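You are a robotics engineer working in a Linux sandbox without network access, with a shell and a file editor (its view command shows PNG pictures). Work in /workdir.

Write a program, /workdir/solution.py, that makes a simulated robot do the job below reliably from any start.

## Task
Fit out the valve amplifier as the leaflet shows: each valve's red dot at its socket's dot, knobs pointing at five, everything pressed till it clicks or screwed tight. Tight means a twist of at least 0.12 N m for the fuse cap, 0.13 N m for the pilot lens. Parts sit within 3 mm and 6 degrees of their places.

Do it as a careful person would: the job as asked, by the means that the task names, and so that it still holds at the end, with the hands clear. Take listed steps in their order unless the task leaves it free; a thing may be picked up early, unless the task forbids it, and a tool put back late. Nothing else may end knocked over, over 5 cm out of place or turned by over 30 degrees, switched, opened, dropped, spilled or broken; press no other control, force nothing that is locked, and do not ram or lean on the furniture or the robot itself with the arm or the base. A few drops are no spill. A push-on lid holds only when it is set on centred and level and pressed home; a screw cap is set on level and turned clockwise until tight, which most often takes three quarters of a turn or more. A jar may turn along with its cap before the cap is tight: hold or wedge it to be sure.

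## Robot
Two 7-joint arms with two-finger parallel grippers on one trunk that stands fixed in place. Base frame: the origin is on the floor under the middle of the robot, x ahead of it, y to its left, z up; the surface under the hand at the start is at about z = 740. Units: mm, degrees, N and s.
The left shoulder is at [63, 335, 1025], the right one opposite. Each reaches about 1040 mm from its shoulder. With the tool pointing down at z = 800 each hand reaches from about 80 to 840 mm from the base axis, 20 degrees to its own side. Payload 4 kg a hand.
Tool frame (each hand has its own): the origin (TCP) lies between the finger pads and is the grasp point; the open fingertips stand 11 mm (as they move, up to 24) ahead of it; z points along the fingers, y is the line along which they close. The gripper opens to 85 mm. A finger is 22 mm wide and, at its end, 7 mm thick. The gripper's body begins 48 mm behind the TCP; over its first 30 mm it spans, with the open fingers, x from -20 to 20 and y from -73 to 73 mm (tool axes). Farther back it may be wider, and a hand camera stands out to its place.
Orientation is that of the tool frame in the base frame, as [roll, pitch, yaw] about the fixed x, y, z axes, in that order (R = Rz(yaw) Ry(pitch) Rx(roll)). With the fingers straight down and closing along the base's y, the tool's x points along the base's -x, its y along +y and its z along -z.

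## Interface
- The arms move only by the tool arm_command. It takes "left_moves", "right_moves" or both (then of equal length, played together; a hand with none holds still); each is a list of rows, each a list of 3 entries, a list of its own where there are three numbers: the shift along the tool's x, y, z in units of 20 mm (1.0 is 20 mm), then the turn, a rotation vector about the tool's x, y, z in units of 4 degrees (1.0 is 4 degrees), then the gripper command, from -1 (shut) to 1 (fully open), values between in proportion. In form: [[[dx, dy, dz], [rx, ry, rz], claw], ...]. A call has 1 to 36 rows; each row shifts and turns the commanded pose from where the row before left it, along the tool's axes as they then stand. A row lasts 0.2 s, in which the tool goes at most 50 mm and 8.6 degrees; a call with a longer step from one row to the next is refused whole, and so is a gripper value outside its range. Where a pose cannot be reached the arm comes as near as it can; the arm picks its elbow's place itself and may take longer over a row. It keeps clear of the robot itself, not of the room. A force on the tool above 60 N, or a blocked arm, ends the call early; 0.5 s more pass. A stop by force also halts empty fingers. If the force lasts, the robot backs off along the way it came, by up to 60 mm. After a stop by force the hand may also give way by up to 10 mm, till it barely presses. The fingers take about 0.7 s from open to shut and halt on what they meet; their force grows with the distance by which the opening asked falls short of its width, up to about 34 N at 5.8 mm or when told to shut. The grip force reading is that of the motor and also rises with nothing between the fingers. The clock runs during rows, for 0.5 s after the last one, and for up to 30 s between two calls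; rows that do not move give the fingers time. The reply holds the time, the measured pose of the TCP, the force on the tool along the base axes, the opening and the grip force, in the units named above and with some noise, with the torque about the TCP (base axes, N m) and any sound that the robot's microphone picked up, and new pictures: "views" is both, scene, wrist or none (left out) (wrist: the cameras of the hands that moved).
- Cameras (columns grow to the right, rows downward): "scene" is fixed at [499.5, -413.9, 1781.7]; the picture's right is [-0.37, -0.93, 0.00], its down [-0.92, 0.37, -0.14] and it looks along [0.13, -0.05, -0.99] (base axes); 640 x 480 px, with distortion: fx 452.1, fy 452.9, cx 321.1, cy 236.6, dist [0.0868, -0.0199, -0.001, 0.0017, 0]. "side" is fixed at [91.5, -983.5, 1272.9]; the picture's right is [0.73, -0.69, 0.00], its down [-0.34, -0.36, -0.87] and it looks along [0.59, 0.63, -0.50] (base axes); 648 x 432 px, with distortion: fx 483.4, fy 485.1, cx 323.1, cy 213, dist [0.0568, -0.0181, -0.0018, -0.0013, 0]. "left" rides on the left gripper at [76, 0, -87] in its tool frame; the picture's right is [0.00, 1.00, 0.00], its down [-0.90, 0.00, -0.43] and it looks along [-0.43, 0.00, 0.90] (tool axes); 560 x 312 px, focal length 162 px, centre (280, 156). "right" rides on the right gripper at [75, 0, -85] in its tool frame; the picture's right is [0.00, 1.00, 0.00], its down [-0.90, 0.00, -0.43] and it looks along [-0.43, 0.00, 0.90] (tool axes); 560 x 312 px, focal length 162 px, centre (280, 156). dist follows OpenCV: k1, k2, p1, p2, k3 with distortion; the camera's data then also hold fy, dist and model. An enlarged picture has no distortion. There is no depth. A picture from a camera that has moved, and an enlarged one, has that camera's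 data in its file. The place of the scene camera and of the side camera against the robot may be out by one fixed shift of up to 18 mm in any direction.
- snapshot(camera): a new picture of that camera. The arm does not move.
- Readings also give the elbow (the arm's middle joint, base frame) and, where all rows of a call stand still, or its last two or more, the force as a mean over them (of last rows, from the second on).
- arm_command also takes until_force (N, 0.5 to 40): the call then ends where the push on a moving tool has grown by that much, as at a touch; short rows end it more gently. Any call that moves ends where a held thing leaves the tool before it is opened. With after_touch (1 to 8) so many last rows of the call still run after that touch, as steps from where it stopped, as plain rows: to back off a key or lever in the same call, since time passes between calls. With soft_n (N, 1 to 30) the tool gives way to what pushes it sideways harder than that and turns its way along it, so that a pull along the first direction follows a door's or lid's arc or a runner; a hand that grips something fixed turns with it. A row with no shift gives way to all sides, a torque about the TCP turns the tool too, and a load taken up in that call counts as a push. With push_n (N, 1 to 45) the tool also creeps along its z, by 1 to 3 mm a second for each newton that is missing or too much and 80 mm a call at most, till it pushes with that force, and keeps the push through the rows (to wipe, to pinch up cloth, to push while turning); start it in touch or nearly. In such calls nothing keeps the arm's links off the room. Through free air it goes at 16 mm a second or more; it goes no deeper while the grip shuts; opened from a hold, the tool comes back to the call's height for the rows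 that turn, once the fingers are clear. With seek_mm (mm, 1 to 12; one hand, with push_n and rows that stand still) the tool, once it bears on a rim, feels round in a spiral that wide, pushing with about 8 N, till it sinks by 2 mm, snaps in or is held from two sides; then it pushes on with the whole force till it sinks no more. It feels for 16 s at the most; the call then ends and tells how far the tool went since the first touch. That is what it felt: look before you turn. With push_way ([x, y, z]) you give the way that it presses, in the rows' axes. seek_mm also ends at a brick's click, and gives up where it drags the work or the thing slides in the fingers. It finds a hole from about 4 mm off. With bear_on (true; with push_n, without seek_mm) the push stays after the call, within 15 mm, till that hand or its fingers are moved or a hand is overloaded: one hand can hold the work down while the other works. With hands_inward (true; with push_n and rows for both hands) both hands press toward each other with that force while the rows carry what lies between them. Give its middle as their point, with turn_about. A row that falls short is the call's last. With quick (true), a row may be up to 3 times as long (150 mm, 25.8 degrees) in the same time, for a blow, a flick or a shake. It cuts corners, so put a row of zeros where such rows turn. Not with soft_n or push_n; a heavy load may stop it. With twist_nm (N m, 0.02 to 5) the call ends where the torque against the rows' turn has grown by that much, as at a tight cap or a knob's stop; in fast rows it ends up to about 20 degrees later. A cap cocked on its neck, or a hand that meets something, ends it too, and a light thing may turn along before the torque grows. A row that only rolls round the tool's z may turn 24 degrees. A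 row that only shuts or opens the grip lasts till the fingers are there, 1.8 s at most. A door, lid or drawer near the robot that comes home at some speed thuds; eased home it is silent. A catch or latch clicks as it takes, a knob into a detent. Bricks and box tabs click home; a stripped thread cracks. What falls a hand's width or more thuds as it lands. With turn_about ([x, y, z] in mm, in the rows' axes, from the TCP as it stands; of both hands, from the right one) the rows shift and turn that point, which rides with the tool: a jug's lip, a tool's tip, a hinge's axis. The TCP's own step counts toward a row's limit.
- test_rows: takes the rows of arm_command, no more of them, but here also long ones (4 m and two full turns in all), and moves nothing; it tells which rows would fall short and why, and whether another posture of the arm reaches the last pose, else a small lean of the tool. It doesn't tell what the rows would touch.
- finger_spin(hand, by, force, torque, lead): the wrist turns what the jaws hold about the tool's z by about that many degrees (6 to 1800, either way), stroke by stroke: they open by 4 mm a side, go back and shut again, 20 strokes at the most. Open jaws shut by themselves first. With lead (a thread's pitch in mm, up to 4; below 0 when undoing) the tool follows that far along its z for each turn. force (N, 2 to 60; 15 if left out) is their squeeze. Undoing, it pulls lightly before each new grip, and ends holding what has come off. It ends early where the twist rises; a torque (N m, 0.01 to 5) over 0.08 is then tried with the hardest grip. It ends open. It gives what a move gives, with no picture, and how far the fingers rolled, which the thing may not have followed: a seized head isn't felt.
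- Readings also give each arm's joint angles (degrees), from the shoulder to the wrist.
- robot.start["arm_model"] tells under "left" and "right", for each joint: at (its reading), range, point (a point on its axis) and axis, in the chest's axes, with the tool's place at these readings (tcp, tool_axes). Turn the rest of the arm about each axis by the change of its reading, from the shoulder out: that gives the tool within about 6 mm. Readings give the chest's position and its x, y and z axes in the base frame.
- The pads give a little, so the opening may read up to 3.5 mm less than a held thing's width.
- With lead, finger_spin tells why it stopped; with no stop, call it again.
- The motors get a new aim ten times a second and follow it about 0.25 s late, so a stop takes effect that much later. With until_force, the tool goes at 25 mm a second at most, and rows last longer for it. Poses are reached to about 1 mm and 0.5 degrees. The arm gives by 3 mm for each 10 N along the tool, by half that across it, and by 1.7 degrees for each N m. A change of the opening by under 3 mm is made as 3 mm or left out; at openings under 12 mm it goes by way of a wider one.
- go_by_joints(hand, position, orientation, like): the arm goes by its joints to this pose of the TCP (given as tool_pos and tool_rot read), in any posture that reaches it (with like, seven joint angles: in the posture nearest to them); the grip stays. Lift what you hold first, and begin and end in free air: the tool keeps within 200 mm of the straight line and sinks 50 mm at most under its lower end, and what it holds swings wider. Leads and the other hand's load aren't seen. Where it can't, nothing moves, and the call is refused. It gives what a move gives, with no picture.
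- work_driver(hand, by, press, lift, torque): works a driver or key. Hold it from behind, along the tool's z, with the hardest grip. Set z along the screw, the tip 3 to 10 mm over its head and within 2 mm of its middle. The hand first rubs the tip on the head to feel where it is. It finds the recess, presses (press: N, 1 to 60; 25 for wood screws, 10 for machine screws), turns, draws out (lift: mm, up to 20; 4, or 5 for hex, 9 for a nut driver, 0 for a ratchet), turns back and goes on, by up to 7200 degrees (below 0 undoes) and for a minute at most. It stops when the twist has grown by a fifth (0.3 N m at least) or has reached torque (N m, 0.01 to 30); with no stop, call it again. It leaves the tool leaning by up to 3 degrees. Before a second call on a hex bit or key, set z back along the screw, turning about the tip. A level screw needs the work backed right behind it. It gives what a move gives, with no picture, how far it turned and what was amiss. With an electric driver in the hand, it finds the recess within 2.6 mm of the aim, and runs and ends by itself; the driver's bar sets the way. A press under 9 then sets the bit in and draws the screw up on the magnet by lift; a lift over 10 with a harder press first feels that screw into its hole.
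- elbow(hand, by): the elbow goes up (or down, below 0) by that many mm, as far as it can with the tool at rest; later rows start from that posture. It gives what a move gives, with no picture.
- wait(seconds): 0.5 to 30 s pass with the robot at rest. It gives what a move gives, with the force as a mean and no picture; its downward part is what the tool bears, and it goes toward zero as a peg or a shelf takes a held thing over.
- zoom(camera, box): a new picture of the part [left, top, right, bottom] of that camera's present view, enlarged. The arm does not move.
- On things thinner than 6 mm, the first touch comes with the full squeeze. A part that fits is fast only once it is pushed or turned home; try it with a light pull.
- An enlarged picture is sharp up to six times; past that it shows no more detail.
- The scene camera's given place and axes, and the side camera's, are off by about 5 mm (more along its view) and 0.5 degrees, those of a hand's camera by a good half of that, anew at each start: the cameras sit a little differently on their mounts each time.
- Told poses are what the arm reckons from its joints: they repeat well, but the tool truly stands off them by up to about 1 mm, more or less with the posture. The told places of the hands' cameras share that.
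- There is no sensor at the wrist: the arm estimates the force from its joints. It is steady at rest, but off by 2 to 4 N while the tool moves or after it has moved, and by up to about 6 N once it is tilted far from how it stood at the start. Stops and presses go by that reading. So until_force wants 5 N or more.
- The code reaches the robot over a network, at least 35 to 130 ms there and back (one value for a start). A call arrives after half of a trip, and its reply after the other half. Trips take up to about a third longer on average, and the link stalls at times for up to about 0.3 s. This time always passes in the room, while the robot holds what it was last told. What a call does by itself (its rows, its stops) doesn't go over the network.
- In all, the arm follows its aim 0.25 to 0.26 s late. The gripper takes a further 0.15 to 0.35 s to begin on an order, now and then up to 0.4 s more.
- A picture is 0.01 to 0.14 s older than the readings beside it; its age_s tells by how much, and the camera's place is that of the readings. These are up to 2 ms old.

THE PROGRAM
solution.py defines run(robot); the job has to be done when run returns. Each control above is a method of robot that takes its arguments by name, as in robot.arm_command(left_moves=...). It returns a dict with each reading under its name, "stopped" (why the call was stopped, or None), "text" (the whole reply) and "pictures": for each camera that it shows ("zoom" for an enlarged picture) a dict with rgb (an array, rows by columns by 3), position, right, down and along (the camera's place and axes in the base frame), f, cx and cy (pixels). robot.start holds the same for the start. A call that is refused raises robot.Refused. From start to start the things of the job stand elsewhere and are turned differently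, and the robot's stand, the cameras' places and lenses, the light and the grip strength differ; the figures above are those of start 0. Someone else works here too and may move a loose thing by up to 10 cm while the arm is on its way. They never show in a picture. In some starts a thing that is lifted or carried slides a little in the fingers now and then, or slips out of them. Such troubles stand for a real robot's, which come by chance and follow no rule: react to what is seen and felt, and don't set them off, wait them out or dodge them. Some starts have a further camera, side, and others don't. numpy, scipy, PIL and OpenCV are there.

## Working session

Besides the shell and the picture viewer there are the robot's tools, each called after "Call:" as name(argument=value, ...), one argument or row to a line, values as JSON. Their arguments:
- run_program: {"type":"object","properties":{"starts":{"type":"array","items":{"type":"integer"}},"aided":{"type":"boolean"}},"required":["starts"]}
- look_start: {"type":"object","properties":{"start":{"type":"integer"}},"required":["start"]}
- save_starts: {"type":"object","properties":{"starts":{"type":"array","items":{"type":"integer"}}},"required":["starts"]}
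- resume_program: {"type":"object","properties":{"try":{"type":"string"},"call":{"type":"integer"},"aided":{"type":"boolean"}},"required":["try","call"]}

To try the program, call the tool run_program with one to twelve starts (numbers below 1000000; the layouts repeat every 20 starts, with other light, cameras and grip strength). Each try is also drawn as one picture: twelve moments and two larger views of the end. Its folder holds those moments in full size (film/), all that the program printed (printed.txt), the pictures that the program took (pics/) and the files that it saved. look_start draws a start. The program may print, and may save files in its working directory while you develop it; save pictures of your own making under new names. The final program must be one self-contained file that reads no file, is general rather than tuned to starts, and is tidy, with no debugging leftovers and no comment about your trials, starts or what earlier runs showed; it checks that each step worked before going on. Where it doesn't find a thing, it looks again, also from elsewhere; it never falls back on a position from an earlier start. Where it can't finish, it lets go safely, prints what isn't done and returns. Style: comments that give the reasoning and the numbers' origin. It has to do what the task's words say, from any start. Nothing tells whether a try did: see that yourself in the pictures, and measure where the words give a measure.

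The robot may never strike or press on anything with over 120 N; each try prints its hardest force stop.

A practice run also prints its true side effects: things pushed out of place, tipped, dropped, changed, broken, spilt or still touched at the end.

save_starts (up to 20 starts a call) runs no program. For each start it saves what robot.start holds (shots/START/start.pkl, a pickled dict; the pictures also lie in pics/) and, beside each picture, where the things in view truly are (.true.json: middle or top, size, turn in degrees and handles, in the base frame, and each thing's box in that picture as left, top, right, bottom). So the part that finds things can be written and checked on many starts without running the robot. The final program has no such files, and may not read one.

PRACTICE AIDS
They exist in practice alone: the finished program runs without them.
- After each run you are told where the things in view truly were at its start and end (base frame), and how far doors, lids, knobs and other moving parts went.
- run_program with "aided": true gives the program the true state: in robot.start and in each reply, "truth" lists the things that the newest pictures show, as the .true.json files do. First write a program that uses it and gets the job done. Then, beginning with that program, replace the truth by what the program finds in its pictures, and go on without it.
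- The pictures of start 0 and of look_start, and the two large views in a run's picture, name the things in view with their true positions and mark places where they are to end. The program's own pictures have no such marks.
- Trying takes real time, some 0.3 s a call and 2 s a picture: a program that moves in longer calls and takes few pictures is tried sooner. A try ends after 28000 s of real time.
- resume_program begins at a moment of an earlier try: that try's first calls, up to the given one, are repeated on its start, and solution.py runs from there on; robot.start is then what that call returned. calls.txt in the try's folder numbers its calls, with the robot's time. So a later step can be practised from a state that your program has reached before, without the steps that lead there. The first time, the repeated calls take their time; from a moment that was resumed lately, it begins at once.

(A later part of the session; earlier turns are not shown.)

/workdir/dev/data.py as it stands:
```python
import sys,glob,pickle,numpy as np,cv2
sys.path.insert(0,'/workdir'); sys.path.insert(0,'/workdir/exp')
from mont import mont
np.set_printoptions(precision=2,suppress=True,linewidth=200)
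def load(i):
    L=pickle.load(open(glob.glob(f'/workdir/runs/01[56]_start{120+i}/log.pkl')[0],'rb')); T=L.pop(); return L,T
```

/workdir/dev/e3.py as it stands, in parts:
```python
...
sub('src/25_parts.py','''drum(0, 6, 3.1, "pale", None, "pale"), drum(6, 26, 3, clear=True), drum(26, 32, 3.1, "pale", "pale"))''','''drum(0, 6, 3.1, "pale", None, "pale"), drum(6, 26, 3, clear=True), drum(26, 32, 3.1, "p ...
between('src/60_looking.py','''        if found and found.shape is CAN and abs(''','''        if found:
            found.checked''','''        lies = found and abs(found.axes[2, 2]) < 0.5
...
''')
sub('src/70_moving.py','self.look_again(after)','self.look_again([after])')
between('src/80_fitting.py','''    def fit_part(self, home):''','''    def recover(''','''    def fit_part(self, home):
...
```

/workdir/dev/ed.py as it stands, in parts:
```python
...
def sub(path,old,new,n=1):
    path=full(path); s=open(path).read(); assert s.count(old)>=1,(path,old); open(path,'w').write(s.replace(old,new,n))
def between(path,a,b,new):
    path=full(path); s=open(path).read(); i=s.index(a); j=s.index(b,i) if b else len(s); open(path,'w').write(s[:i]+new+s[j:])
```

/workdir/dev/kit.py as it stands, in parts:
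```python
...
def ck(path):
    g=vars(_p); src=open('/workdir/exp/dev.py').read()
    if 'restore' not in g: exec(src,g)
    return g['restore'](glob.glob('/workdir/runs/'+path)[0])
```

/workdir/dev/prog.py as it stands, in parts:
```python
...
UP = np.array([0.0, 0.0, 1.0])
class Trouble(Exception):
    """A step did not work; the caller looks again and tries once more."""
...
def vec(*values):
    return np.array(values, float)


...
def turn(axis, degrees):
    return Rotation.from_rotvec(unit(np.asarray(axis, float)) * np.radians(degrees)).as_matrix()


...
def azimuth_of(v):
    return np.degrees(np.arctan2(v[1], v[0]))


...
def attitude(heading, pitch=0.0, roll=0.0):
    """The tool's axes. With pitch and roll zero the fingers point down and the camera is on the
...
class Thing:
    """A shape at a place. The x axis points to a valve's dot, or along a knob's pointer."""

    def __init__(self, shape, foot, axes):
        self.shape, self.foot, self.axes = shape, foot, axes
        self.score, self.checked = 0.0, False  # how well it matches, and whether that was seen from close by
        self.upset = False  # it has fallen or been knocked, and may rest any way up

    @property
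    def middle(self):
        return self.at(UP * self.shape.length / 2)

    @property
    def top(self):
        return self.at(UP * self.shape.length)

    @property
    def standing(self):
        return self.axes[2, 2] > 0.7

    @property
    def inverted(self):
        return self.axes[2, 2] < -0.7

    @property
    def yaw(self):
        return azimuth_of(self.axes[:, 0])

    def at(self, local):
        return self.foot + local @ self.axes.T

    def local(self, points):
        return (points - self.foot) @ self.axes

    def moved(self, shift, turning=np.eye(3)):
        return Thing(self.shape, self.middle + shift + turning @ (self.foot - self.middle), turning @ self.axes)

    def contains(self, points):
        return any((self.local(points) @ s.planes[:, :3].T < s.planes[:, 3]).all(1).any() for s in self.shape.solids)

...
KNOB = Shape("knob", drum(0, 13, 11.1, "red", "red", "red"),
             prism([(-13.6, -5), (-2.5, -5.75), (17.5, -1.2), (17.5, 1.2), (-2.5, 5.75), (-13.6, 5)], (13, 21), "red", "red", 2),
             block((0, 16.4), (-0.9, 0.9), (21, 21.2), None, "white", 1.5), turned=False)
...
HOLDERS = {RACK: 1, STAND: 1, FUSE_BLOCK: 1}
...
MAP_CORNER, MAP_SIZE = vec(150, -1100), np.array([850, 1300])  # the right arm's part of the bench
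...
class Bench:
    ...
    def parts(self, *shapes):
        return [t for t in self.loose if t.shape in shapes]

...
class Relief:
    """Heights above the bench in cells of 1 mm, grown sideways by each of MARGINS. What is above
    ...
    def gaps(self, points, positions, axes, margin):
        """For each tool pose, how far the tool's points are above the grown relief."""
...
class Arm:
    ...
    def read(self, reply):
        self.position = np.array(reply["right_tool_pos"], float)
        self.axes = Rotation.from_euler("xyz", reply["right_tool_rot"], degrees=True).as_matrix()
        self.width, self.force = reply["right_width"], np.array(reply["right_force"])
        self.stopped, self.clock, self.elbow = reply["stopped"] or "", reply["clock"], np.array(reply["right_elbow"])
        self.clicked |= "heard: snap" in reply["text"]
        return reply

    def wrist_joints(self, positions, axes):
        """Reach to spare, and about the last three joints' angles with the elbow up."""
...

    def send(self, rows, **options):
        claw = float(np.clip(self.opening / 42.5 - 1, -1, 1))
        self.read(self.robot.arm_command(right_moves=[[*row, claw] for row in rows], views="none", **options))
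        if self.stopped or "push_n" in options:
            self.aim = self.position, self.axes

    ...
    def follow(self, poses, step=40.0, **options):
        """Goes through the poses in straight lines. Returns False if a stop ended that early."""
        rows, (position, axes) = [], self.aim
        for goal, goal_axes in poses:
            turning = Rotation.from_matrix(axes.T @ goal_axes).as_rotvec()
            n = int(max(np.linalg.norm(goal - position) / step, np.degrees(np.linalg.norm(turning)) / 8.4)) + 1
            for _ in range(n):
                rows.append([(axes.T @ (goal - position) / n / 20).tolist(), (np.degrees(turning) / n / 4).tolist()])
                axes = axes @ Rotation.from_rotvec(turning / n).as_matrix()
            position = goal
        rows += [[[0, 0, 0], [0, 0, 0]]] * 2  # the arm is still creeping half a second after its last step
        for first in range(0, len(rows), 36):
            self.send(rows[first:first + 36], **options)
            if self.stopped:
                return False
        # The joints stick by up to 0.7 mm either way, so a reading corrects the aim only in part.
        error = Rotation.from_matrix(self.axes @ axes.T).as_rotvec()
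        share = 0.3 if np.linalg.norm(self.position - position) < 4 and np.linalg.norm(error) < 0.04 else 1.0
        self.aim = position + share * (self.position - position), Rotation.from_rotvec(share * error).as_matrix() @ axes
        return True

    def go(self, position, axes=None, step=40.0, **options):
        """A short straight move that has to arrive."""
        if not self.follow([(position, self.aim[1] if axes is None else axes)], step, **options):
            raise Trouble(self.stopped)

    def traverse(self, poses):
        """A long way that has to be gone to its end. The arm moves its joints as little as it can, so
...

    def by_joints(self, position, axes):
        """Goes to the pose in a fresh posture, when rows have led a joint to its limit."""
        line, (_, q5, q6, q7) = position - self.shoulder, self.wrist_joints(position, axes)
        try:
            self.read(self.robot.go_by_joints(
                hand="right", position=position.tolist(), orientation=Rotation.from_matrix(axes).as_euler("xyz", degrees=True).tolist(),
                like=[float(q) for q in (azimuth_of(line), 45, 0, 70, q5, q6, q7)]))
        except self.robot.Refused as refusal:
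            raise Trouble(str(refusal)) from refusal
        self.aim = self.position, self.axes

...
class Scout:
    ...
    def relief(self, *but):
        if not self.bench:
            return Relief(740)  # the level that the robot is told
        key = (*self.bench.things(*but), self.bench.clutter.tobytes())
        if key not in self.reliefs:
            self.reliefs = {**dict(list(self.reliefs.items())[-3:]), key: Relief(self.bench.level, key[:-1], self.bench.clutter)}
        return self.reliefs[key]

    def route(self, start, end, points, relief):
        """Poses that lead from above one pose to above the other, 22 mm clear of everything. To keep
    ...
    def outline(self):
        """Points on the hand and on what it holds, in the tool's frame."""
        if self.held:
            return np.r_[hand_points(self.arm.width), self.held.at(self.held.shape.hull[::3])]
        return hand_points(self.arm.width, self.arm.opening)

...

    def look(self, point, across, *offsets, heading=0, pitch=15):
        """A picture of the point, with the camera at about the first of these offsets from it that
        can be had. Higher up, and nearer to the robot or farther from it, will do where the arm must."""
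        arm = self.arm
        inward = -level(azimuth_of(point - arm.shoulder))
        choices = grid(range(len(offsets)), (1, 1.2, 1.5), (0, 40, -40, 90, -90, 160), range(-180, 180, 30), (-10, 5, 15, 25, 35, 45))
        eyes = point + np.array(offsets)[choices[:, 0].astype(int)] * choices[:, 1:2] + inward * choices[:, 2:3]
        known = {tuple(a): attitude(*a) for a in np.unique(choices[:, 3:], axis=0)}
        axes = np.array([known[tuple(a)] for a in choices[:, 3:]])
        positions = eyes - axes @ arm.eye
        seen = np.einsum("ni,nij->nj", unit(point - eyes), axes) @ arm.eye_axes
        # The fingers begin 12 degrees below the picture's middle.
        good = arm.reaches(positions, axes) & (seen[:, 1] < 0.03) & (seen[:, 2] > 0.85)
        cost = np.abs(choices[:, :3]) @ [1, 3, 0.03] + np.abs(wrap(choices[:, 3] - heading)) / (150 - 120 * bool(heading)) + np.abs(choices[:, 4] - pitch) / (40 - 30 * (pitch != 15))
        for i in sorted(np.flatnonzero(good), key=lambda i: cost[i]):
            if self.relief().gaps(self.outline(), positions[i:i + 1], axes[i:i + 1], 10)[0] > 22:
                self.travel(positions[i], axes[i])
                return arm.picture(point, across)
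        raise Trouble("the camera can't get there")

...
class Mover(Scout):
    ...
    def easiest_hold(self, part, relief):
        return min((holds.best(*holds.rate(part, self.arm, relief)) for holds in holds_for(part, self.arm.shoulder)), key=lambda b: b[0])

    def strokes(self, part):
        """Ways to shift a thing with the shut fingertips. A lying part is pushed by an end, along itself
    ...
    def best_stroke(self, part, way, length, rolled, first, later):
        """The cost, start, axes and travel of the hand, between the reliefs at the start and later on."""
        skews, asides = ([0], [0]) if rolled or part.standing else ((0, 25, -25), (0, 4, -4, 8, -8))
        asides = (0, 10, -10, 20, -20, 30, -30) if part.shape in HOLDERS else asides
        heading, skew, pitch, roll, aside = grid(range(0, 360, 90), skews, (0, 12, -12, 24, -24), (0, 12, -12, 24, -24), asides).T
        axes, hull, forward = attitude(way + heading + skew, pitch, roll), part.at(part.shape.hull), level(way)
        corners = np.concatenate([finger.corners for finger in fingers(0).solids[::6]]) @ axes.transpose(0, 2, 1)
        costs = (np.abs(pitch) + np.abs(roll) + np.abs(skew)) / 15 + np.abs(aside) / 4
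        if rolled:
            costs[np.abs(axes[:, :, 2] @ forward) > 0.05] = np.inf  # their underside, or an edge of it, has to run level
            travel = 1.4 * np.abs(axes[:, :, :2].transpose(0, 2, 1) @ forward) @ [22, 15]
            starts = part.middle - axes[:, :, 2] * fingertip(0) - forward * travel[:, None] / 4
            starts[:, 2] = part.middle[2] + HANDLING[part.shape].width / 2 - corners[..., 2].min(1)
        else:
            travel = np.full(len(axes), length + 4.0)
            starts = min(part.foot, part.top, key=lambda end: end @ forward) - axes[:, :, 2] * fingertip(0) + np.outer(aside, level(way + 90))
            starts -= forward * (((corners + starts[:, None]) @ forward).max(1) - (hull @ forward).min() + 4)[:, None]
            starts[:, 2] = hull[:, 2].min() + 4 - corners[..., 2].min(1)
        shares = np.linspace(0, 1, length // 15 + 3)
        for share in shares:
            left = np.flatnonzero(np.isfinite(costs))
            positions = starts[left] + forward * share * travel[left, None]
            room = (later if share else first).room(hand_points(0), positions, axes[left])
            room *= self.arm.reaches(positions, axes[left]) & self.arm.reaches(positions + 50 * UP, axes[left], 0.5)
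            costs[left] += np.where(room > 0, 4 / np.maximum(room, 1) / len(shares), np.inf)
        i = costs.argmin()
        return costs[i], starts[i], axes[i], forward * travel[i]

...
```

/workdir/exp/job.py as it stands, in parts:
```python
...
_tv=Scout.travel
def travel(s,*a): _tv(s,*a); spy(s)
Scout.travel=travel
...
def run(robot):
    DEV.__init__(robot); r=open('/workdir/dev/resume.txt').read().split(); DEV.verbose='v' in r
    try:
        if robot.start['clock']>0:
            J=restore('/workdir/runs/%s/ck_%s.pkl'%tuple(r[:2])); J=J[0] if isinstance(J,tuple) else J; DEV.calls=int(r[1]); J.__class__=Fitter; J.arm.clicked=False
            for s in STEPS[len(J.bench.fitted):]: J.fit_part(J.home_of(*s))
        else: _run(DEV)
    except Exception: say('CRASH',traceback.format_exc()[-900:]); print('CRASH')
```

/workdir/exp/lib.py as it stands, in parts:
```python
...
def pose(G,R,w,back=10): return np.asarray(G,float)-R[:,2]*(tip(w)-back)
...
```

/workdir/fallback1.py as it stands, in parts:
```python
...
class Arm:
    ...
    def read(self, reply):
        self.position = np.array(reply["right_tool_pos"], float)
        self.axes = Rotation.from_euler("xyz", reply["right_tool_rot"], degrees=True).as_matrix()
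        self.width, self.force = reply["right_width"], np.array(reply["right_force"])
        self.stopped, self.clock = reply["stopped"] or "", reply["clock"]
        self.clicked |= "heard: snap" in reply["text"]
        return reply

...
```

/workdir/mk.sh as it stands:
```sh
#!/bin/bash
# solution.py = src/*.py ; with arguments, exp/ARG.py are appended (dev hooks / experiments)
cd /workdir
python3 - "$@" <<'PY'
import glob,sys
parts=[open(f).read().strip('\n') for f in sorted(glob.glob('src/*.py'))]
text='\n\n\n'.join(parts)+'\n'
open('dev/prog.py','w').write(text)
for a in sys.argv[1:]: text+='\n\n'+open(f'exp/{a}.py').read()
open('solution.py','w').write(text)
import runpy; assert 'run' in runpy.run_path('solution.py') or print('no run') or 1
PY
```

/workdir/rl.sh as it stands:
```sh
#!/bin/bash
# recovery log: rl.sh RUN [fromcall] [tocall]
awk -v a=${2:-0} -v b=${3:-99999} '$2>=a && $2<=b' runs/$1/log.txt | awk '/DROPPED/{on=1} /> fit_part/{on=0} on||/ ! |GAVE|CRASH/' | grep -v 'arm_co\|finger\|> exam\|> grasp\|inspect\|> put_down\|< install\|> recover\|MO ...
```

```bash
cd /workdir/dev; cat t62.py; cat kit.py | head -60; cat ed.py; grep -h 'knob' ../runs/065_start280/log.txt | grep '< exam' | head -12 | cut -c1-120; awk '$1>=124 && $1<=134' ../runs/060_start261/elbow.txt;  awk '$1>=575 && $1<=600' ../runs/065_start276/elbow.txt
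```

```text
from t19 import *
for kind,d,az in [('cap',968,0),('cap',985,0),('cap',930,0),('bulb',950,0),('lens',900,0),('lens',900,45),('lens',940,20),('lens',940,90),('lens',940,135),('lens',940,180),('fuse',900,50)]:
    J=ck('055_start228/ck_765.pkl'); J.__class__=Dry; J.arm.__class__=DryArm; J.shifted=set(); J.dead_ends=[]; B=J.bench; t0=time.time()
    cap=B.parts(CAP)[0]; out=azimuth_of(cap.middle-J.arm.shoulder); p=vec(*(J.arm.shoulder+level(out)*d)[:2],B.level)
    sh={'cap':CAP,'bulb':BULB,'lens':LENS,'fuse':FUSE}[kind]
    B.replace(cap,upright(sh,p,0) if kind in('cap','bulb') else lying(sh,p,out+az))
    home=J.home_of(sh,FUSE_HOLDER); print(kind,d,az)
    for k in range(6):
        J.note=''
        try: move,*args=J.plan(home); J.was_lying=not args[0].standing; A=angles_of(args[0].axes@args[1].axes).round() if move.__name__!='nudge' else ''; r=move(*args)
        except Trouble as e: print('  FAIL',e); break
        print('  ',move.__name__,args[0].shape.name,args[0].middle[:2].round(),A,J.note,'%.0fs'%(time.time()-t0),flush=True)
        if r: break
from data import load,mont
import pickle,time,sys
from prog import *
np.set_printoptions(precision=2,suppress=True,linewidth=200)
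cal=pickle.load(open('/workdir/dev/cal.pkl','rb'))
BYNAME={'rectifier valve':RECTIFIER,'power valve':POWER,'preamp valve':PREAMP,'shield can':CAN,'pilot bulb':BULB,'fuse':FUSE,'pilot lens':LENS,'fuse cap':CAP,'pointer knob':KNOB}
def setup(i):
    L,T=load(i); cam=Camera(); cam.error=cal[i][:6]; ch=Thing(CHASSIS,cal[i][6:9],turn(UP,cal[i][9]))
    P=[Picture(p,cam) for p in L]
    for p,d in zip(P,L): p.tag=d['tag']; p.thing=d.get('thing')
    pts=ch.at(np.c_[grid(np.arange(-90,20,6),np.arange(-170,170,6)),np.zeros(19*57)]); c=[]
    for p in P[:12]:
        uv=p.pixels(pts[p.holds(pts)]).round().astype(int); c.append(p.rgb[uv[:,1],uv[:,0]])
    cam.neutral=(np.median(np.concatenate(c),0)+3)*np.exp([-.05,0,.145])
    return P,T,ch
def overlay(p,things,k=2,others=()):
    im=cv2.resize(p.rgb[:,:,::-1],None,fx=k,fy=k,interpolation=cv2.INTER_CUBIC)
    for t in things:
        s=Sight(t,p,[o for o in others if o is not t])
        for u in (p.pixels(t.at(s.edges[:,:3]))+.5)*k-.5: cv2.circle(im,tuple((u*16).astype(int)),12,(0,255,0),-1,cv2.LINE_AA,4)
    return im
def cropped(p,t,n=220,others=(),marg=1.25):
    c=p.pixels(t.middle); k=p.f/((t.middle-p.eye)@p.axes[:,2])*max(t.shape.size,14)*marg*2/n
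    M=np.array([[k,0,c[0]-k*n/2],[0,k,c[1]-k*n/2]])
    im=cv2.warpAffine(p.rgb,M,(n,n),flags=cv2.WARP_INVERSE_MAP|cv2.INTER_CUBIC)[:,:,::-1].copy()
    s=Sight(t,p,others)
    for u in (p.pixels(t.at(s.edges[:,:3]))-M[:,2])/k: cv2.circle(im,tuple(map(int,u*16)),8,(0,255,0),-1,cv2.LINE_AA,4)
    cv2.putText(im,'%s %.2f'%(t.shape.name[:8],t.score),(2,12),0,.45,(0,255,255),1)
    return im
def wire(im,p,t,k=1,col=(0,255,0),solids=None):
    for s in (solids or t.shape.solids):
        c=t.at(s.corners); n=len(c)//2
        for i in range(n):
            for a,b in ((i,(i+1)%n),(n+i,n+(i+1)%n))+(((i,n+i),) if n<9 else ()):
                if min((c[a]-p.eye)@p.axes[:,2],(c[b]-p.eye)@p.axes[:,2])<5: continue
                u=((p.pixels(c[[a,b]])+.5)*k-.5)*16
                if np.abs(u).max()<1e6: cv2.line(im,tuple(map(int,u[0])),tuple(map(int,u[1])),col,1,cv2.LINE_AA,4)
    return im
def big(p,k): return cv2.resize(p.rgb[:,:,::-1],None,fx=k,fy=k,interpolation=cv2.INTER_CUBIC)
DROOP={RECTIFIER:3.5,POWER:2,PREAMP:1}
def lying0(sh,xy,az,z=740):
    R=turn(UP,az)@turn([0,1,0],90+DROOP.get(sh,0)); return Thing(sh,vec(*xy,z+sh.radius-(0.5 if sh in(POWER,RECTIFIER) else 0))-R[:,2]*sh.length/2,R)
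def from_truth(t,p,bench):
    sh=BYNAME[t['name']]; c=vec(*t['centre'])+[-.5,-.7,0]
    if t['tilt']>45: H=[lying0(sh,c[:2],a,bench) for a in ((t['yaw']+90,t['yaw']-90) if 'valve' in sh.name else range(0,360,15))]
    else: H=[Thing(sh,vec(*c[:2],t['foot_top_z'][0]-740+bench+(1 if 'valve' in sh.name else 0)),turn(UP,t['yaw']+(90 if sh is KNOB else -90)))]
    H=sorted(H,key=lambda h:-Sight(h,p,()).scores(h.foot[None],h.axes[None],1.5)[0])[:2]
    return max([fit(h,[p],step=1) for h in H],key=lambda f:f.score)
def sweep_of(run):
    L=pickle.load(open(f'/workdir/runs/{run}/log.pkl','rb')); err,neu,foot,yaw=L.pop(); cam=Camera(); cam.error=err; cam.neutral=neu
    return [Picture(d,cam,Thing(fingers(round(d['w'])),d['tp'],d['tR'])) for d in L], upright(CHASSIS,foot,yaw)
def compare(B,T):
    out=[]; used=set()
    for t in T:
        n=t['name'].replace('glass fuse','fuse')
        if n not in BYNAME: continue
        c=vec(*t['centre']); m=[x for x in B.parts(BYNAME[n]) if np.linalg.norm(x.middle-c)<(10 if 'lens' in n else 5)]
        if not m: out.append('MISS %s %s t%d'%(n,t['centre'],t['tilt']))
        else:
            used.add(id(m[0]))
import os
def full(path):
    return '/workdir/'+path if os.path.exists('/workdir/'+path) else '/workdir/src/'+path+'.py'
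def sub(path,old,new,n=1):
    path=full(path); s=open(path).read(); assert s.count(old)>=1,(path,old); open(path,'w').write(s.replace(old,new,n))
def between(path,a,b,new):
    path=full(path); s=open(path).read(); i=s.index(a); j=s.index(b,i) if b else len(s); open(path,'w').write(s[:i]+new+s[j:])
 123  64 < examine knob [ 588.  -547.1  750.8] yaw135.1 s1.69
 124  66 < examine knob [ 464.9 -534.8  750.8] yaw54.7 s1.66
 126  68 < examine knob [ 521.4 -527.5  750.8] yaw167.7 s1.65
 334 233 < examine knob [ 569.2 -535.1  750.8] yaw141.7 s0.93
 398 242 < examine knob [ 429.9 -499.1  750.8] yaw-44.2 s0.92
1281 972 < examine knob [ 429.9 -499.1  750.8] yaw-44.6 s1.65
124 arm_command 505.7 -224.9 830.2 -0.0 -10.1 0.2 317.0 -206.0 1334.1 26.9 42.3 25.1 91.4 -20.5 61.1 5.6
126 arm_command 554.2 -238.1 896.8 -0.1 14.9 -0.0 232.1 -229.0 1396.0 32.2 27.8 28.1 105.3 -18.0 36.0 4.7
128 arm_command 491.3 -340.4 857.9 29.8 34.8 -0.2 188.9 -546.3 1361.9 -57.5 37.4 -52.8 132.2 -57.0 -5.0 105.6
129 elbow 491.3 -340.1 857.7 29.8 34.7 -0.3 194.9 -516.1 1378.2 -52.2 33.6 -44.4 132.3 38.2 -3.3 9.4
130 arm_command 491.1 -339.7 845.1 30.3 35.3 0.2 208.1 -519.1 1369.9 -50.3 35.4 -41.1 132.9 38.6 -6.4 10.8
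132 arm_command 533.2 -391.5 868.5 -29.7 14.9 0.1 251.0 -409.1 1390.9 -20.9 29.7 -24.6 109.6 35.0 34.6 -56.9
133 arm_command 533.2 -391.1 847.0 -29.7 14.8 0.1 265.9 -407.1 1384.0 -18.9 31.8 -22.0 110.9 37.4 31.1 -59.4
575 arm_command 603.2 -780.0 801.5 30.0 34.9 0.0 270.9 -651.0 1196.0 -55.8 66.1 -4.4 50.7 -34.6 64.0 99.9
576 arm_command 650.8 -641.9 851.2 85.6 -36.0 -0.1 416.1 -336.9 1249.0 -0.2 57.4 26.7 65.5 16.2 54.6 90.8
577 arm_command 649.8 -642.9 839.0 85.5 -36.0 -0.0 419.0 -336.9 1244.0 -0.2 58.3 26.7 66.1 16.3 53.3 90.1
579 arm_command 598.3 -657.0 886.8 0.1 14.9 -0.0 320.1 -458.9 1329.0 -25.3 43.4 19.3 75.8 -28.1 53.5 53.5
581 arm_command 516.8 -656.3 845.3 -0.0 44.9 -0.1 69.0 -665.1 1280.0 -87.1 53.4 -51.5 113.8 -58.5 -1.6 118.7
582 elbow 516.7 -656.3 845.0 -0.1 45.3 0.1 66.9 -666.9 1276.9 -87.4 53.8 -51.7 113.9 -51.2 -1.5 111.7
583 arm_command 516.9 -654.6 835.4 -0.1 44.9 -0.1 67.9 -673.1 1268.0 -87.3 55.3 -52.2 114.1 -50.4 -3.3 111.8
585 arm_command 665.3 -553.1 878.5 0.1 -10.1 -0.0 428.9 -433.0 1198.0 -14.7 65.4 19.0 28.4 -13.2 96.8 23.9
587 arm_command 590.5 -733.0 851.5 0.0 15.0 -0.0 315.1 -532.2 1292.0 -37.4 50.4 9.5 66.8 -21.7 53.8 54.2
588 arm_command 590.6 -733.2 846.5 0.0 14.9 -0.0 315.9 -533.0 1290.2 -37.4 50.8 9.4 67.0 -21.7 53.3 54.3
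590 arm_command 597.9 -656.0 1050.6 -0.0 14.9 -0.1 274.9 -457.0 1363.1 -29.3 36.2 13.3 56.9 -17.7 76.3 41.8
592 arm_command 585.8 -655.2 880.4 0.0 14.9 -0.0 301.1 -476.0 1336.9 -30.1 41.9 11.0 78.8 -21.6 49.7 50.1
593 arm_command 585.9 -654.7 852.9 0.0 14.9 -0.0 309.0 -483.0 1326.7 -30.5 43.9 10.1 80.6 -22.3 46.0 51.3
595 arm_command 484.7 -655.1 814.0 0.3 35.1 0.1 125.9 -620.2 1321.8 -75.9 45.5 -33.7 113.0 -42.8 7.5 97.2
596 arm_command 484.4 -654.3 802.0 0.3 35.1 0.1 124.0 -631.8 1310.0 -76.8 47.8 -35.2 113.3 -42.4 5.1 98.0
598 arm_command 582.7 -512.2 818.3 -60.0 35.1 0.0 350.0 -196.0 1298.9 26.1 48.7 46.3 109.9 -19.0 11.6 -39.8
599 elbow 582.8 -512.6 818.7 -60.1 35.2 -0.0 339.9 -280.0 1335.1 11.3 42.2 22.4 109.3 54.0 17.5 -107.3
600 arm_command 582.5 -512.1 801.5 -60.0 34.6 0.1 352.1 -275.9 1323.0 11.6 44.5 23.2 109.4 55.6 15.3 -109.9
```

```bash
cd /workdir; ./mk.sh dev job; cd dev; cat t19.py | head -60; cat > t70.py <<'E'
from t19 import *
J=ck('065_start280/ck_987.pkl'); J.__class__=Dry; J.arm.__class__=DryArm; J.shifted=set(); J.dead_ends=[]; B=J.bench
for k in B.parts(KNOB):
    print(k.middle,k.yaw,J.easiest_hold(k,J.relief(k))[0],[ (round(s.cost,1),s.travel) for s in J.strokes(k)])
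print([(t.shape.name,t.middle) for t in B.loose]); print(B.clutter.sum())
k=B.parts(KNOB)[0]; R=J.relief(); c=(k.middle[:2]-MAP_CORNER).astype(int)
im=R.grown[1][c[0]-80:c[0]+80,c[1]-80:c[1]+80]
cv2.imwrite('/workdir/v/a.png',cv2.resize(np.clip(im.astype(int)*8,0,255).astype(np.uint8),None,fx=4,fy=4,interpolation=0))
E
python3 t70.py
```

```text
from kit import *
# dry run of the planner with the real travel / look
class Dry(Fitter):
    note=''
    def look_again(s,*a): pass
    def approach(s,part,p,a,o): s.rise(); s.arm.grip(o); s.travel(p,a)
    def grasp(s,part,hold):
        s.arm.next_width=hold.width; Fitter.grasp(s,part,hold)
    def let_go(s,o): s.note+=' A%s o%.0f'%(angles_of(s.arm.aim[1]).round(),o); Fitter.let_go(s,o)
    def examine(s,p):
        s.arm.opening=85; s.close_look(p); way=azimuth_of(p.axes[:,2])
        s.note+=' at%s'%p.middle[:2].round()
        if not p.standing:
            if p.shape.dot: s.close_look(p,way+vec(90,-90,45,-45,135,-135))
            if p.shape is CAN:
                for e in (0,180):
                    s.close_look(p,[way+e]); eye=s.arm.aim[0]+s.arm.aim[1]@s.arm.eye; c=unit(eye-p.middle)@level(way+e)
                    if c<0.45: print('   steep lid view',p.middle,c)
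            return lying(p.shape,vec(*p.middle[:2],s.bench.level),azimuth_of(p.axes[:,2]))
        if p.shape.dot:
            p=p.moved(0,turn(UP,np.random.uniform(0,360))) if s.was_lying else p
            s.close_look(p,p.yaw+vec(0,20,-20,180,40,-40,150,-150))
        return p
    def insert(s,p,a,h): s.arm.go(p,a)
    def set_right(s,h):
        s.arm.opening=85; s.close_look(h)
        if h.shape.dot: s.close_look(h,h.yaw+vec(0,15,-15))
    def nudge(s,part,st): s.shifted.add(part.shape); s.travel(st.start+31*UP,st.axes); s.bench.replace(part,st.after); shove(s.bench,part,st); s.note+=' c%.1f %s %s rolled=%s'%(st[0],st[4].round(),angles_of(st[3]).round(),st[5])
def shove(B,part,st):
    d=st.after.middle-part.middle; L=np.linalg.norm(d); u=d/L
    for o in B.parts(*KIT):
        v=o.middle-part.middle
        if o is not st.after and not o.standing and np.linalg.norm(v-u*(v@u))<18 and 0<v@u<L+56: B.replace(o,o.moved(u*(L+56-v@u)))
class DryArm(Arm):
    next_width=0
    def follow(s,poses,step=40,**o):
        s.aim=poses[-1]; s.position,s.axes=s.aim; s.width=s.opening or s.next_width; return True
    def traverse(s,p): s.follow(p)
    def rest(s,*a): pass
    def grip(s,o): s.opening=o; s.width=o or s.next_width
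    def picture(s,*a): return None
    def feel(s,p,f=6): s.position=p+SLIDE*UP; s.aim=s.position,s.axes; return True
def dry(i):
    J=Dry(FakeRobot(i)); J.bench=bench(i); J.arm.__class__=DryArm; J.was_lying=False
    B=J.bench
    if not B.parts(RAIL):
        for st in B.parts(STAND): B.loose+=[upright(RAIL,st.at(vec(x,0,4)),st.yaw+90) for x in (-24,24)]
    if B.missing(RECTIFIER)<0:
        r=[t for t in B.parts(RECTIFIER) if t.standing][0]; r.shape=POWER
    return J
if __name__=='__main__':
  V='-v' in sys.argv; Q='-q' in sys.argv
  for i in [int(a) for a in sys.argv[1:] if a[0]!='-']:
    J=dry(i); t0=time.time(); n=0; print('== layout',i,{k.name:J.bench.missing(k) for k in {**HOLDERS,**KIT} if J.bench.missing(k)})
    for p in [] if Q else J.bench.parts(*KIT):
        try: J.examine(p)
        except Trouble as e: print('  LOOKFAIL',p.shape.name,p.middle,e)
    for shape,place in STEPS[:6]+STEPS[-2:] if Q else STEPS:
        home=J.home_of(shape,place)
        for k in range(6):
[ 588.  -547.1  750.8] 135.08308921610242 inf []
[ 569.2 -535.1  750.8] 141.69948642096085 inf []
[('valve rack', array([ 656.6, -217.6,  751.2])), ('rail stand', array([ 828.6, -179.4,  750.2])), ('guard rail', array([ 804.5, -179.8,  814.2])), ('guard rail', array([ 852.6, -179.7,  814.2])), ('knob', array([ 588. , -547.1,  750.8])), ('knob', array([ 569.2, -535.1,  750.8])), ('fuse block', array([ 665.7, -782.6,  748.2]))]
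1410
```

View /workdir/v/a.png

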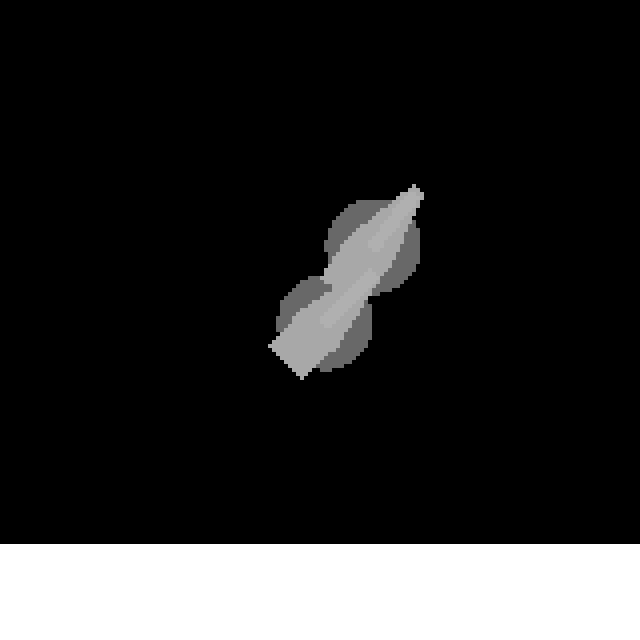

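```bash
cd /workdir/dev; cat > t70.py <<'E'
from t19 import *
J=ck('065_start280/ck_987.pkl'); J.__class__=Dry; J.arm.__class__=DryArm; J.shifted=set(); J.dead_ends=[]; B=J.bench
bs=Mover.best_stroke
def b(s,part,way,length,*a):
    r=bs(s,part,way,length,*a); print('  try',way,length,r[0]); return r
Mover.best_stroke=b
for k in B.parts(KNOB):
    print(k.middle,k.yaw,J.easiest_hold(k,J.relief(k))[0],[ (round(s.cost,1),s.travel) for s in J.strokes(k)])
E
python3 t70.py
```

```text
  try 0 20 inf
  try 0 40 inf
  try 45 20 inf
  try 45 40 inf
  try 225 20 inf
  try 225 40 inf
  try 270 20 inf
  try 270 40 inf
  try 315 20 inf
  try 315 40 inf
[ 588.  -547.1  750.8] 135.08308921610242 inf []
  try 90 20 inf
  try 90 40 inf
  try 135 20 inf
  try 135 40 inf
  try 180 20 inf
  try 180 40 inf
  try 225 20 inf
  try 225 40 inf
  try 270 20 inf
  try 270 40 inf
[ 569.2 -535.1  750.8] 141.69948642096085 inf []
```

```bash
cd /workdir/dev; cat > t70.py <<'E'
from t19 import *
J=ck('065_start280/ck_987.pkl'); J.__class__=Dry; J.arm.__class__=DryArm; J.shifted=set(); J.dead_ends=[]; B=J.bench
k=B.parts(KNOB)[0]; print(k.foot,B.level,k.at(k.shape.hull)[:,2].min())
ro=Relief.room
def r(s,p,pos,ax):
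    x=ro(s,p,pos,ax); print('room',len(pos),(x>0).sum(),pos[:1],s.gaps(p,pos,ax,1)[:12] if len(pos) else ''); return x
Relief.room=r
print(J.best_stroke(k,225,20,False,J.relief(),J.relief(k)))
E
python3 t70.py
```

```text
[ 588.  -547.1  740.2] 740.2466200135977 740.2466200135977
room 100 58 [[ 606.5 -528.7  768.6]] [  4.    4.   -8.    4.  -18.9  -3.7   4.3 -13.    4.3 -20.3   4.    4.3]
room 29 29 [[ 600.8 -534.3  768.6]] [4.  4.  4.3 4.  4.3 4.  4.3 4.  4.  4.  2.8 4. ]
room 29 4 [[ 595.2 -540.   768.6]] [-15.5 -15.5 -11.4  -3.8   4.3  -1.9   4.3 -17.  -15.5 -14.   -7.4 -17. ]
room 4 0 [[ 591.9 -550.3  771.5]] [-13.4 -13.  -13.4 -13. ]
(np.float64(inf), array([ 606.5, -528.7,  768.6]), array([[-0.7, -0.7, -0. ],
       [-0.7,  0.7, -0. ],
       [ 0. , -0. , -1. ]]), array([-17., -17.,   0.]))
```

```bash
cd /workdir; rm -rf src_bak4; cp -r src src_bak4; cd dev; cat > e1.py <<'E'
from ed import *
sub('70_moving','''        skews, asides = ([0], [0]) if rolled or part.standing else ((0, 25, -25), (0, 4, -4, 8, -8))
        asides = (0, 10, -10, 20, -20, 30, -30) if part.shape in HOLDERS else asides
''','''        skews = [0] if rolled or part.standing else (0, 25, -25)
        asides = [0] if rolled else (0, 10, -10, 20, -20, 30, -30) if part.shape in HOLDERS else (0, 4, -4, 8, -8)
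''')
sub('50_arm','''        self.stopped, self.clock, self.elbow = reply["stopped"] or "", reply["clock"], np.array(reply["right_elbow"])
''','''        self.stopped, self.clock = reply["stopped"] or "", reply["clock"]
        self.elbow, self.joints = np.array(reply["right_elbow"]), reply["right_joint angles"]
''')
between('50_arm','    def by_joints','    def feel','''    @property
    def twisted(self):
        """Rows can lead the arm through a straight wrist, or an upright upper arm, into the mirror
        image of its posture. Its joints then end elsewhere than reckoned."""
        return self.joints[5] < -20 or abs(self.joints[0]) > 120

    def untwist(self):
        """Gives the arm a fresh posture. Going by its joints, the hand may stray by 200 mm and sink by
        50, so it is first drawn up and in, with its last joint eased away from its end."""
        position, axes = self.nimble + 150 * UP, attitude(-20, 10)
        self.aim = self.position, self.axes
        eased = self.axes @ turn(UP, self.joints[6] / 2)
        self.follow([(vec(*self.position[:2], max(self.position[2], position[2] - 130)), self.axes), (position, eased)])
        if np.linalg.norm(self.position - position) > 100:
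            raise Trouble("the arm is at the end of a joint")
        _, q5, q6, q7 = self.wrist_joints(position, axes)
        self.read(self.robot.go_by_joints(
            hand="right", position=position.tolist(), orientation=Rotation.from_matrix(axes).as_euler("xyz", degrees=True).tolist(),
            like=[float(q) for q in (azimuth_of(position - self.shoulder), 25, 0, 80, q5, q6, q7)]))
        self.aim = self.position, self.axes
        if self.stopped:
            raise Trouble(self.stopped)

''')
E
cat > t71.py <<'E'
import numpy as np
from prog import *
import pickle
s=pickle.load(open('/workdir/shots/0/start.pkl','rb'))
m=s['arm_model']['right']; print(m['axis'][6], m['tool_axes'])
E
python3 t71.py; python3 e1.py
```

```text
[0.0001, 0.0, 1.0] [[-1.0, 0.0002, 0.0001], [0.0002, 1.0, 0.0], [-0.0001, 0.0, -1.0]]
```

```bash
cd /workdir/dev; cat > e2.py <<'E'
from ed import *
between('50_arm','    def untwist','    def feel','''    def untwist(self):
        """Gives the arm a fresh posture. Going by its joints, the hand may stray by 200 mm and sink by
        50, so it is first drawn up and in, with its last joint eased away from its end."""
        position, axes = self.nimble + 150 * UP, attitude(-20, 10)
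        above = vec(*self.position[:2], max(self.position[2], self.nimble[2] + 20))
        self.follow([(p, self.axes @ turn(UP, share * self.joints[6])) for p, share in ((above, 0.07), (position, 0.5))])
        if np.linalg.norm(self.position - position) < 100:
            like = azimuth_of(position - self.shoulder), 25, 0, 80, *self.wrist_joints(position, axes)[1:]
            with contextlib.suppress(self.robot.Refused):
                self.read(self.robot.go_by_joints(
                    hand="right", position=position.tolist(), like=[float(q) for q in like],
                    orientation=Rotation.from_matrix(axes).as_euler("xyz", degrees=True).tolist()))
            self.aim = self.position, self.axes

''')
between('60_looking','    def travel','    def look(','''    def cross(self, position, axes):
        """Goes to above the pose, by way of the middle of the arm's range if need be; tells whether it got there."""
        arm, relief, points = self.arm, self.relief(), self.outline()
        poses = self.route(arm.aim, (position, axes), points, relief)
        if not poses:
            middle = arm.nimble, attitude(-20, 10)
            legs = self.route(arm.aim, middle, points, relief), self.route(middle, (position, axes), points, relief)
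            if not all(legs):
                raise Trouble("the arm has no way there")
            poses = legs[0] + legs[1]
        arm.traverse(poses)
        if not arm.is_at(*poses[-1]) and np.linalg.norm(arm.position - poses[-1][0]) < 20:
            arm.traverse(poses[-1:])
        return arm.is_at(*poses[-1])

    def travel(self, position, axes):
        """Straight up, across, and straight down to the pose."""
        if self.arm.twisted or not self.cross(position, axes):
            self.arm.untwist()
            if not self.cross(position, axes):
                raise Trouble("the arm does not get there")
        if np.linalg.norm(self.arm.aim[0] - position) > 1:
            self.arm.go(position, axes, 25)

''')
sub('50_arm','''    def send(self''','''    def is_at(self, position, axes):
        return np.linalg.norm(self.position - position) < 4 and Rotation.from_matrix(self.axes @ axes.T).magnitude() < 0.04

    def send(self''')
sub('50_arm','''        share = 0.3 if np.linalg.norm(self.position - position) < 4 and np.linalg.norm(error) < 0.04 else 1.0
''','''        share = 0.3 if self.is_at(position, axes) else 1.0
''')
E
python3 e2.py; cd ..; sed -i 's/^trace(Scout,.examine.,.look_again.);/trace(Arm,"untwist"); trace(Scout,"examine","look_again");/' exp/job.py; head -1 exp/job.py; python3 - <<'E'
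# how often was the second traverse needed, and from how far?
import glob,numpy as np
E
grep -h 'out of reach' runs/06[05]*/log.txt | grep -v ' elbow ' | cut -c1-200 | head
```

```text
trace(Arm,"untwist"); trace(Scout,"examine","look_again"); trace(Mover,'grasp','put_down','nudge','restage'); trace(Fitter,'install','inspect','recover','make_room','fit_part')
1133 878       arm_co {'until_force': 8} [ 652.6 -633.2  809. ] F [ 6.   3.7 13.3] w 34.3 ['right hand out of reach, approached as far as the arm can: row 1 (row 1: joint 7 at its end (1 is at the sho
```

```bash
cd /workdir; sed -i "s/J.arm.clicked=False\$/J.arm.clicked=False; J.arm.joints=robot.start['right_joint angles']/" exp/job.py; grep -n 'J.arm.joints' exp/job.py | cut -c1-60; echo "065_start280 869" > dev/resume.txt; ./mk.sh dev job; G=elbow W=170 ./rl.sh 065_start276 | head -70
```

```text
22:            J=restore('/workdir/runs/%s/ck_%s.pkl'%tuple(
556 DROPPED pilot bulb row 8 of 21 [640.6 -581.5 829.4]
556 ! install DROP
558 > look_again (pilot bulb [640.6 -581.5 829.4] yaw26.3)
574 < examine pilot bulb [649.6 -655.7 799.4] L86 s0.37
574 STOCK missing {}
574 > restage pilot bulb [649.6 -655.7 799.4] L86 s0.37 ([-25.6 0. 25.9], A[0. 54. 0.], 10.60, 30.60)
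589 ! grasp the pilot bulb is no longer where it was
589 ! restage the pilot bulb is no longer where it was
589 > look_again (pilot bulb [649.6 -655.7 799.4] L86 s0.37)
604 < examine pilot bulb [651.7 -665.8 799.4] L85 s0.49
604 STOCK missing {}
604 > restage pilot bulb [651.7 -665.8 799.4] L85 s0.49 ([-25.6 0. 25.9], A[0. 54. 0.], 10.60, 30.60)
619 ! grasp the pilot bulb is no longer where it was
619 ! restage the pilot bulb is no longer where it was
619 > look_again (pilot bulb [651.7 -665.8 799.4] L85 s0.49)
634 < examine pilot bulb [651.7 -665.7 799.4] L86 s0.50
634 STOCK missing {}
634 > restage pilot bulb [651.7 -665.7 799.4] L86 s0.50 ([-24.1 0. 29.7], A[-180. -45. 0.], 10.60, 30.60)
653 < examine pilot bulb [650.5 -666.9 799.4] L84 s0.39
653 ! grasp the pilot bulb is no longer where it was
653 ! restage the pilot bulb is no longer where it was
653 > look_again (pilot bulb [651.7 -665.7 799.4] L86 s0.50)
668 < examine pilot bulb [651.9 -665.8 799.4] L86 s0.51
668 STOCK missing {}
668 > restage pilot bulb [651.9 -665.8 799.4] L86 s0.51 ([-22.1 0. 13.8], A[-180. -90. 0.], 10.60, 30.60)
683 ! grasp the pilot bulb is no longer where it was
683 ! restage the pilot bulb is no longer where it was
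683 > look_again (pilot bulb [651.9 -665.8 799.4] L86 s0.51)
698 < examine pilot bulb [651.8 -665.8 799.4] L85 s0.50
698 STOCK missing {}
698 > restage pilot bulb [651.8 -665.8 799.4] L85 s0.50 ([-22.1 0. 13.8], A[0. 90. 0.], 10.60, 30.60)
713 ! grasp the pilot bulb is no longer where it was
713 ! restage the pilot bulb is no longer where it was
713 > look_again (pilot bulb [651.8 -665.8 799.4] L85 s0.50)
729 < examine pilot bulb [651.5 -665.8 799.4] L88 s0.55
729 STOCK missing {}
729 > restage pilot bulb [651.5 -665.8 799.4] L88 s0.55 ([-21.2 0. 12.5], A[-90. 0. 90.], 25.00, 45.00)
744 < examine pilot bulb [650.9 -666.8 799.4] L87 s0.38
753 > look_again (pilot bulb [651.5 -665.8 799.4] L88 s0.55)
768 < examine pilot bulb [652. -665.8 799.4] L87 s0.49
768 STOCK missing {}
768 > restage pilot bulb [652. -665.8 799.4] L87 s0.49 ([-25. 0. 14.1], A[-180. -70. 0.], 10.60, 30.60)
783 < examine pilot bulb [650.5 -666.8 799.4] L85 s0.39
783 ! grasp the pilot bulb is no longer where it was
783 ! restage the pilot bulb is no longer where it was
783 > look_again (pilot bulb [652. -665.8 799.4] L87 s0.49)
799 < examine pilot bulb [651.6 -666.2 799.4] L86 s0.52
799 STOCK missing {}
799 > restage pilot bulb [651.6 -666.2 799.4] L86 s0.52 ([-25. 0. 14.1], A[0. 70. 0.], 10.60, 30.60)
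814 < examine pilot bulb [650.5 -666.5 799.4] L80 s0.35
814 ! grasp the pilot bulb is no longer where it was
814 ! restage the pilot bulb is no longer where it was
814 > look_again (pilot bulb [651.6 -666.2 799.4] L86 s0.52)
829 < examine pilot bulb [637.7 -651.6 745.9] L-83 s0.97
829 STOCK missing {}
829 > nudge pilot bulb [637.7 -651.6 745.9] L-83 s0.97 (5.92, pilot bulb [622.6 -532.5 745.9] L-83, [627.8 -677.5 770.8], A[-172.8 -12. 0.], [-15.6 123. 0.], False)
837 > look_again (pilot bulb [622.6 -532.5 745.9] L-83)
852 < examine pilot bulb [638. -646.8 744.4] L-81 s1.11
852 STOCK missing {}
852 > nudge pilot bulb [638. -646.8 744.4] L-81 s1.11 (4.30, pilot bulb [638. -676.8 744.4] L-90, [627. -621.7 768.6], A[0. 12. 0.], [0. -34. 0.], False)
867 < examine pilot bulb [638. -647.3 745.9] L-82 s1.01
867 ! nudge the pilot bulb is no longer where it was
867 > look_again (pilot bulb [638. -646.8 744.4] L-81 s1.11)
883 < examine pilot bulb [637.7 -645.8 745.9] L-83 s0.97
883 STOCK missing {}
883 > nudge pilot bulb [637.7 -645.8 745.9] L-83 s0.97 (6.10, pilot bulb [622.9 -526.7 745.9] L-83, [627.8 -671.7 770.8], A[-172.9 -12. -0.], [-15.3 123.1 0.], False)
893 > look_again (pilot bulb [622.9 -526.7 745.9] L-83)
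910 < examine pilot bulb [638.5 -644.2 745.9] L-82 s0.91
910 STOCK missing {}
910 > nudge pilot bulb [638.5 -644.2 745.9] L-82 s0.91 (7.30, pilot bulb [622.2 -525.3 745.9] L-82, [625.3 -678.6 771.8], A[-82.2 -12. 24.], [-16.8 122.9 0.], False)
```

Call:
resume_program(
  try="065_start280",
  call=869,
)

```text
start 280: the program ran to its end; ended at 2502 s after 209 calls; force stops 0; side effects: none; picture: runs/066_start280/film.png
truly, at the start (base frame, mm): glass fuse middle [659.0, -757.0, 760.0], turned -75.0 degrees; pilot bulb middle [451.0, -706.0, 752.0], turned -8.0 degrees; guard rail middle [805.0, -179.0, 814.0], turned 0.0 degrees; guard rail middle [853.0, -180.0, 814.0], turned 0.0 degrees; rectifier valve middle [717.0, -192.0, 791.0], turned -65.0 degrees; power valve middle [657.0, -192.0, 798.0], turned -130.0 degrees; power valve middle [488.0, -140.0, 756.0], turned 52.0 degrees; preamp valve middle [716.0, -248.0, 782.0], turned -120.0 degrees; shield can middle [535.0, -373.0, 754.0], turned -19.0 degrees; preamp valve middle [656.0, -248.0, 782.0], turned -45.0 degrees; shield can middle [504.0, -288.0, 754.0], turned 133.0 degrees; preamp valve middle [522.0, -233.0, 750.0], turned 163.0 degrees; shield can middle [559.0, -447.0, 754.0], turned 109.0 degrees; pointer knob middle [519.0, -527.0, 750.0], turned 77.0 degrees; pointer knob middle [586.0, -546.0, 750.0], turned 44.0 degrees; pointer knob middle [466.0, -533.0, 750.0], turned -35.0 degrees
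truly, at the end (base frame, mm): glass fuse middle [728.0, -390.0, 798.0], turned -33.0 degrees; pilot bulb middle [678.0, -390.0, 806.0], turned 38.0 degrees; guard rail middle [741.0, -657.0, 844.0], turned -90.0 degrees; guard rail middle [740.0, -323.0, 844.0], turned -90.0 degrees; rectifier valve middle [795.0, -443.0, 838.0], turned -90.0 degrees; power valve middle [795.0, -545.0, 845.0], turned -90.0 degrees; power valve middle [795.0, -494.0, 845.0], turned -90.0 degrees; preamp valve middle [734.0, -522.0, 823.0], turned -90.0 degrees; shield can middle [734.0, -470.0, 826.0], turned -88.0 degrees; preamp valve middle [734.0, -470.0, 823.0], turned -90.0 degrees; shield can middle [734.0, -522.0, 826.0], turned 15.0 degrees; preamp valve middle [734.0, -574.0, 823.0], turned -90.0 degrees; shield can middle [734.0, -574.0, 826.0], turned 72.0 degrees; pointer knob middle [677.0, -590.0, 808.0], turned -91.0 degrees; pointer knob middle [677.0, -525.0, 808.0], turned -90.0 degrees; pointer knob middle [677.0, -460.0, 808.0], turned -90.0 degrees
```

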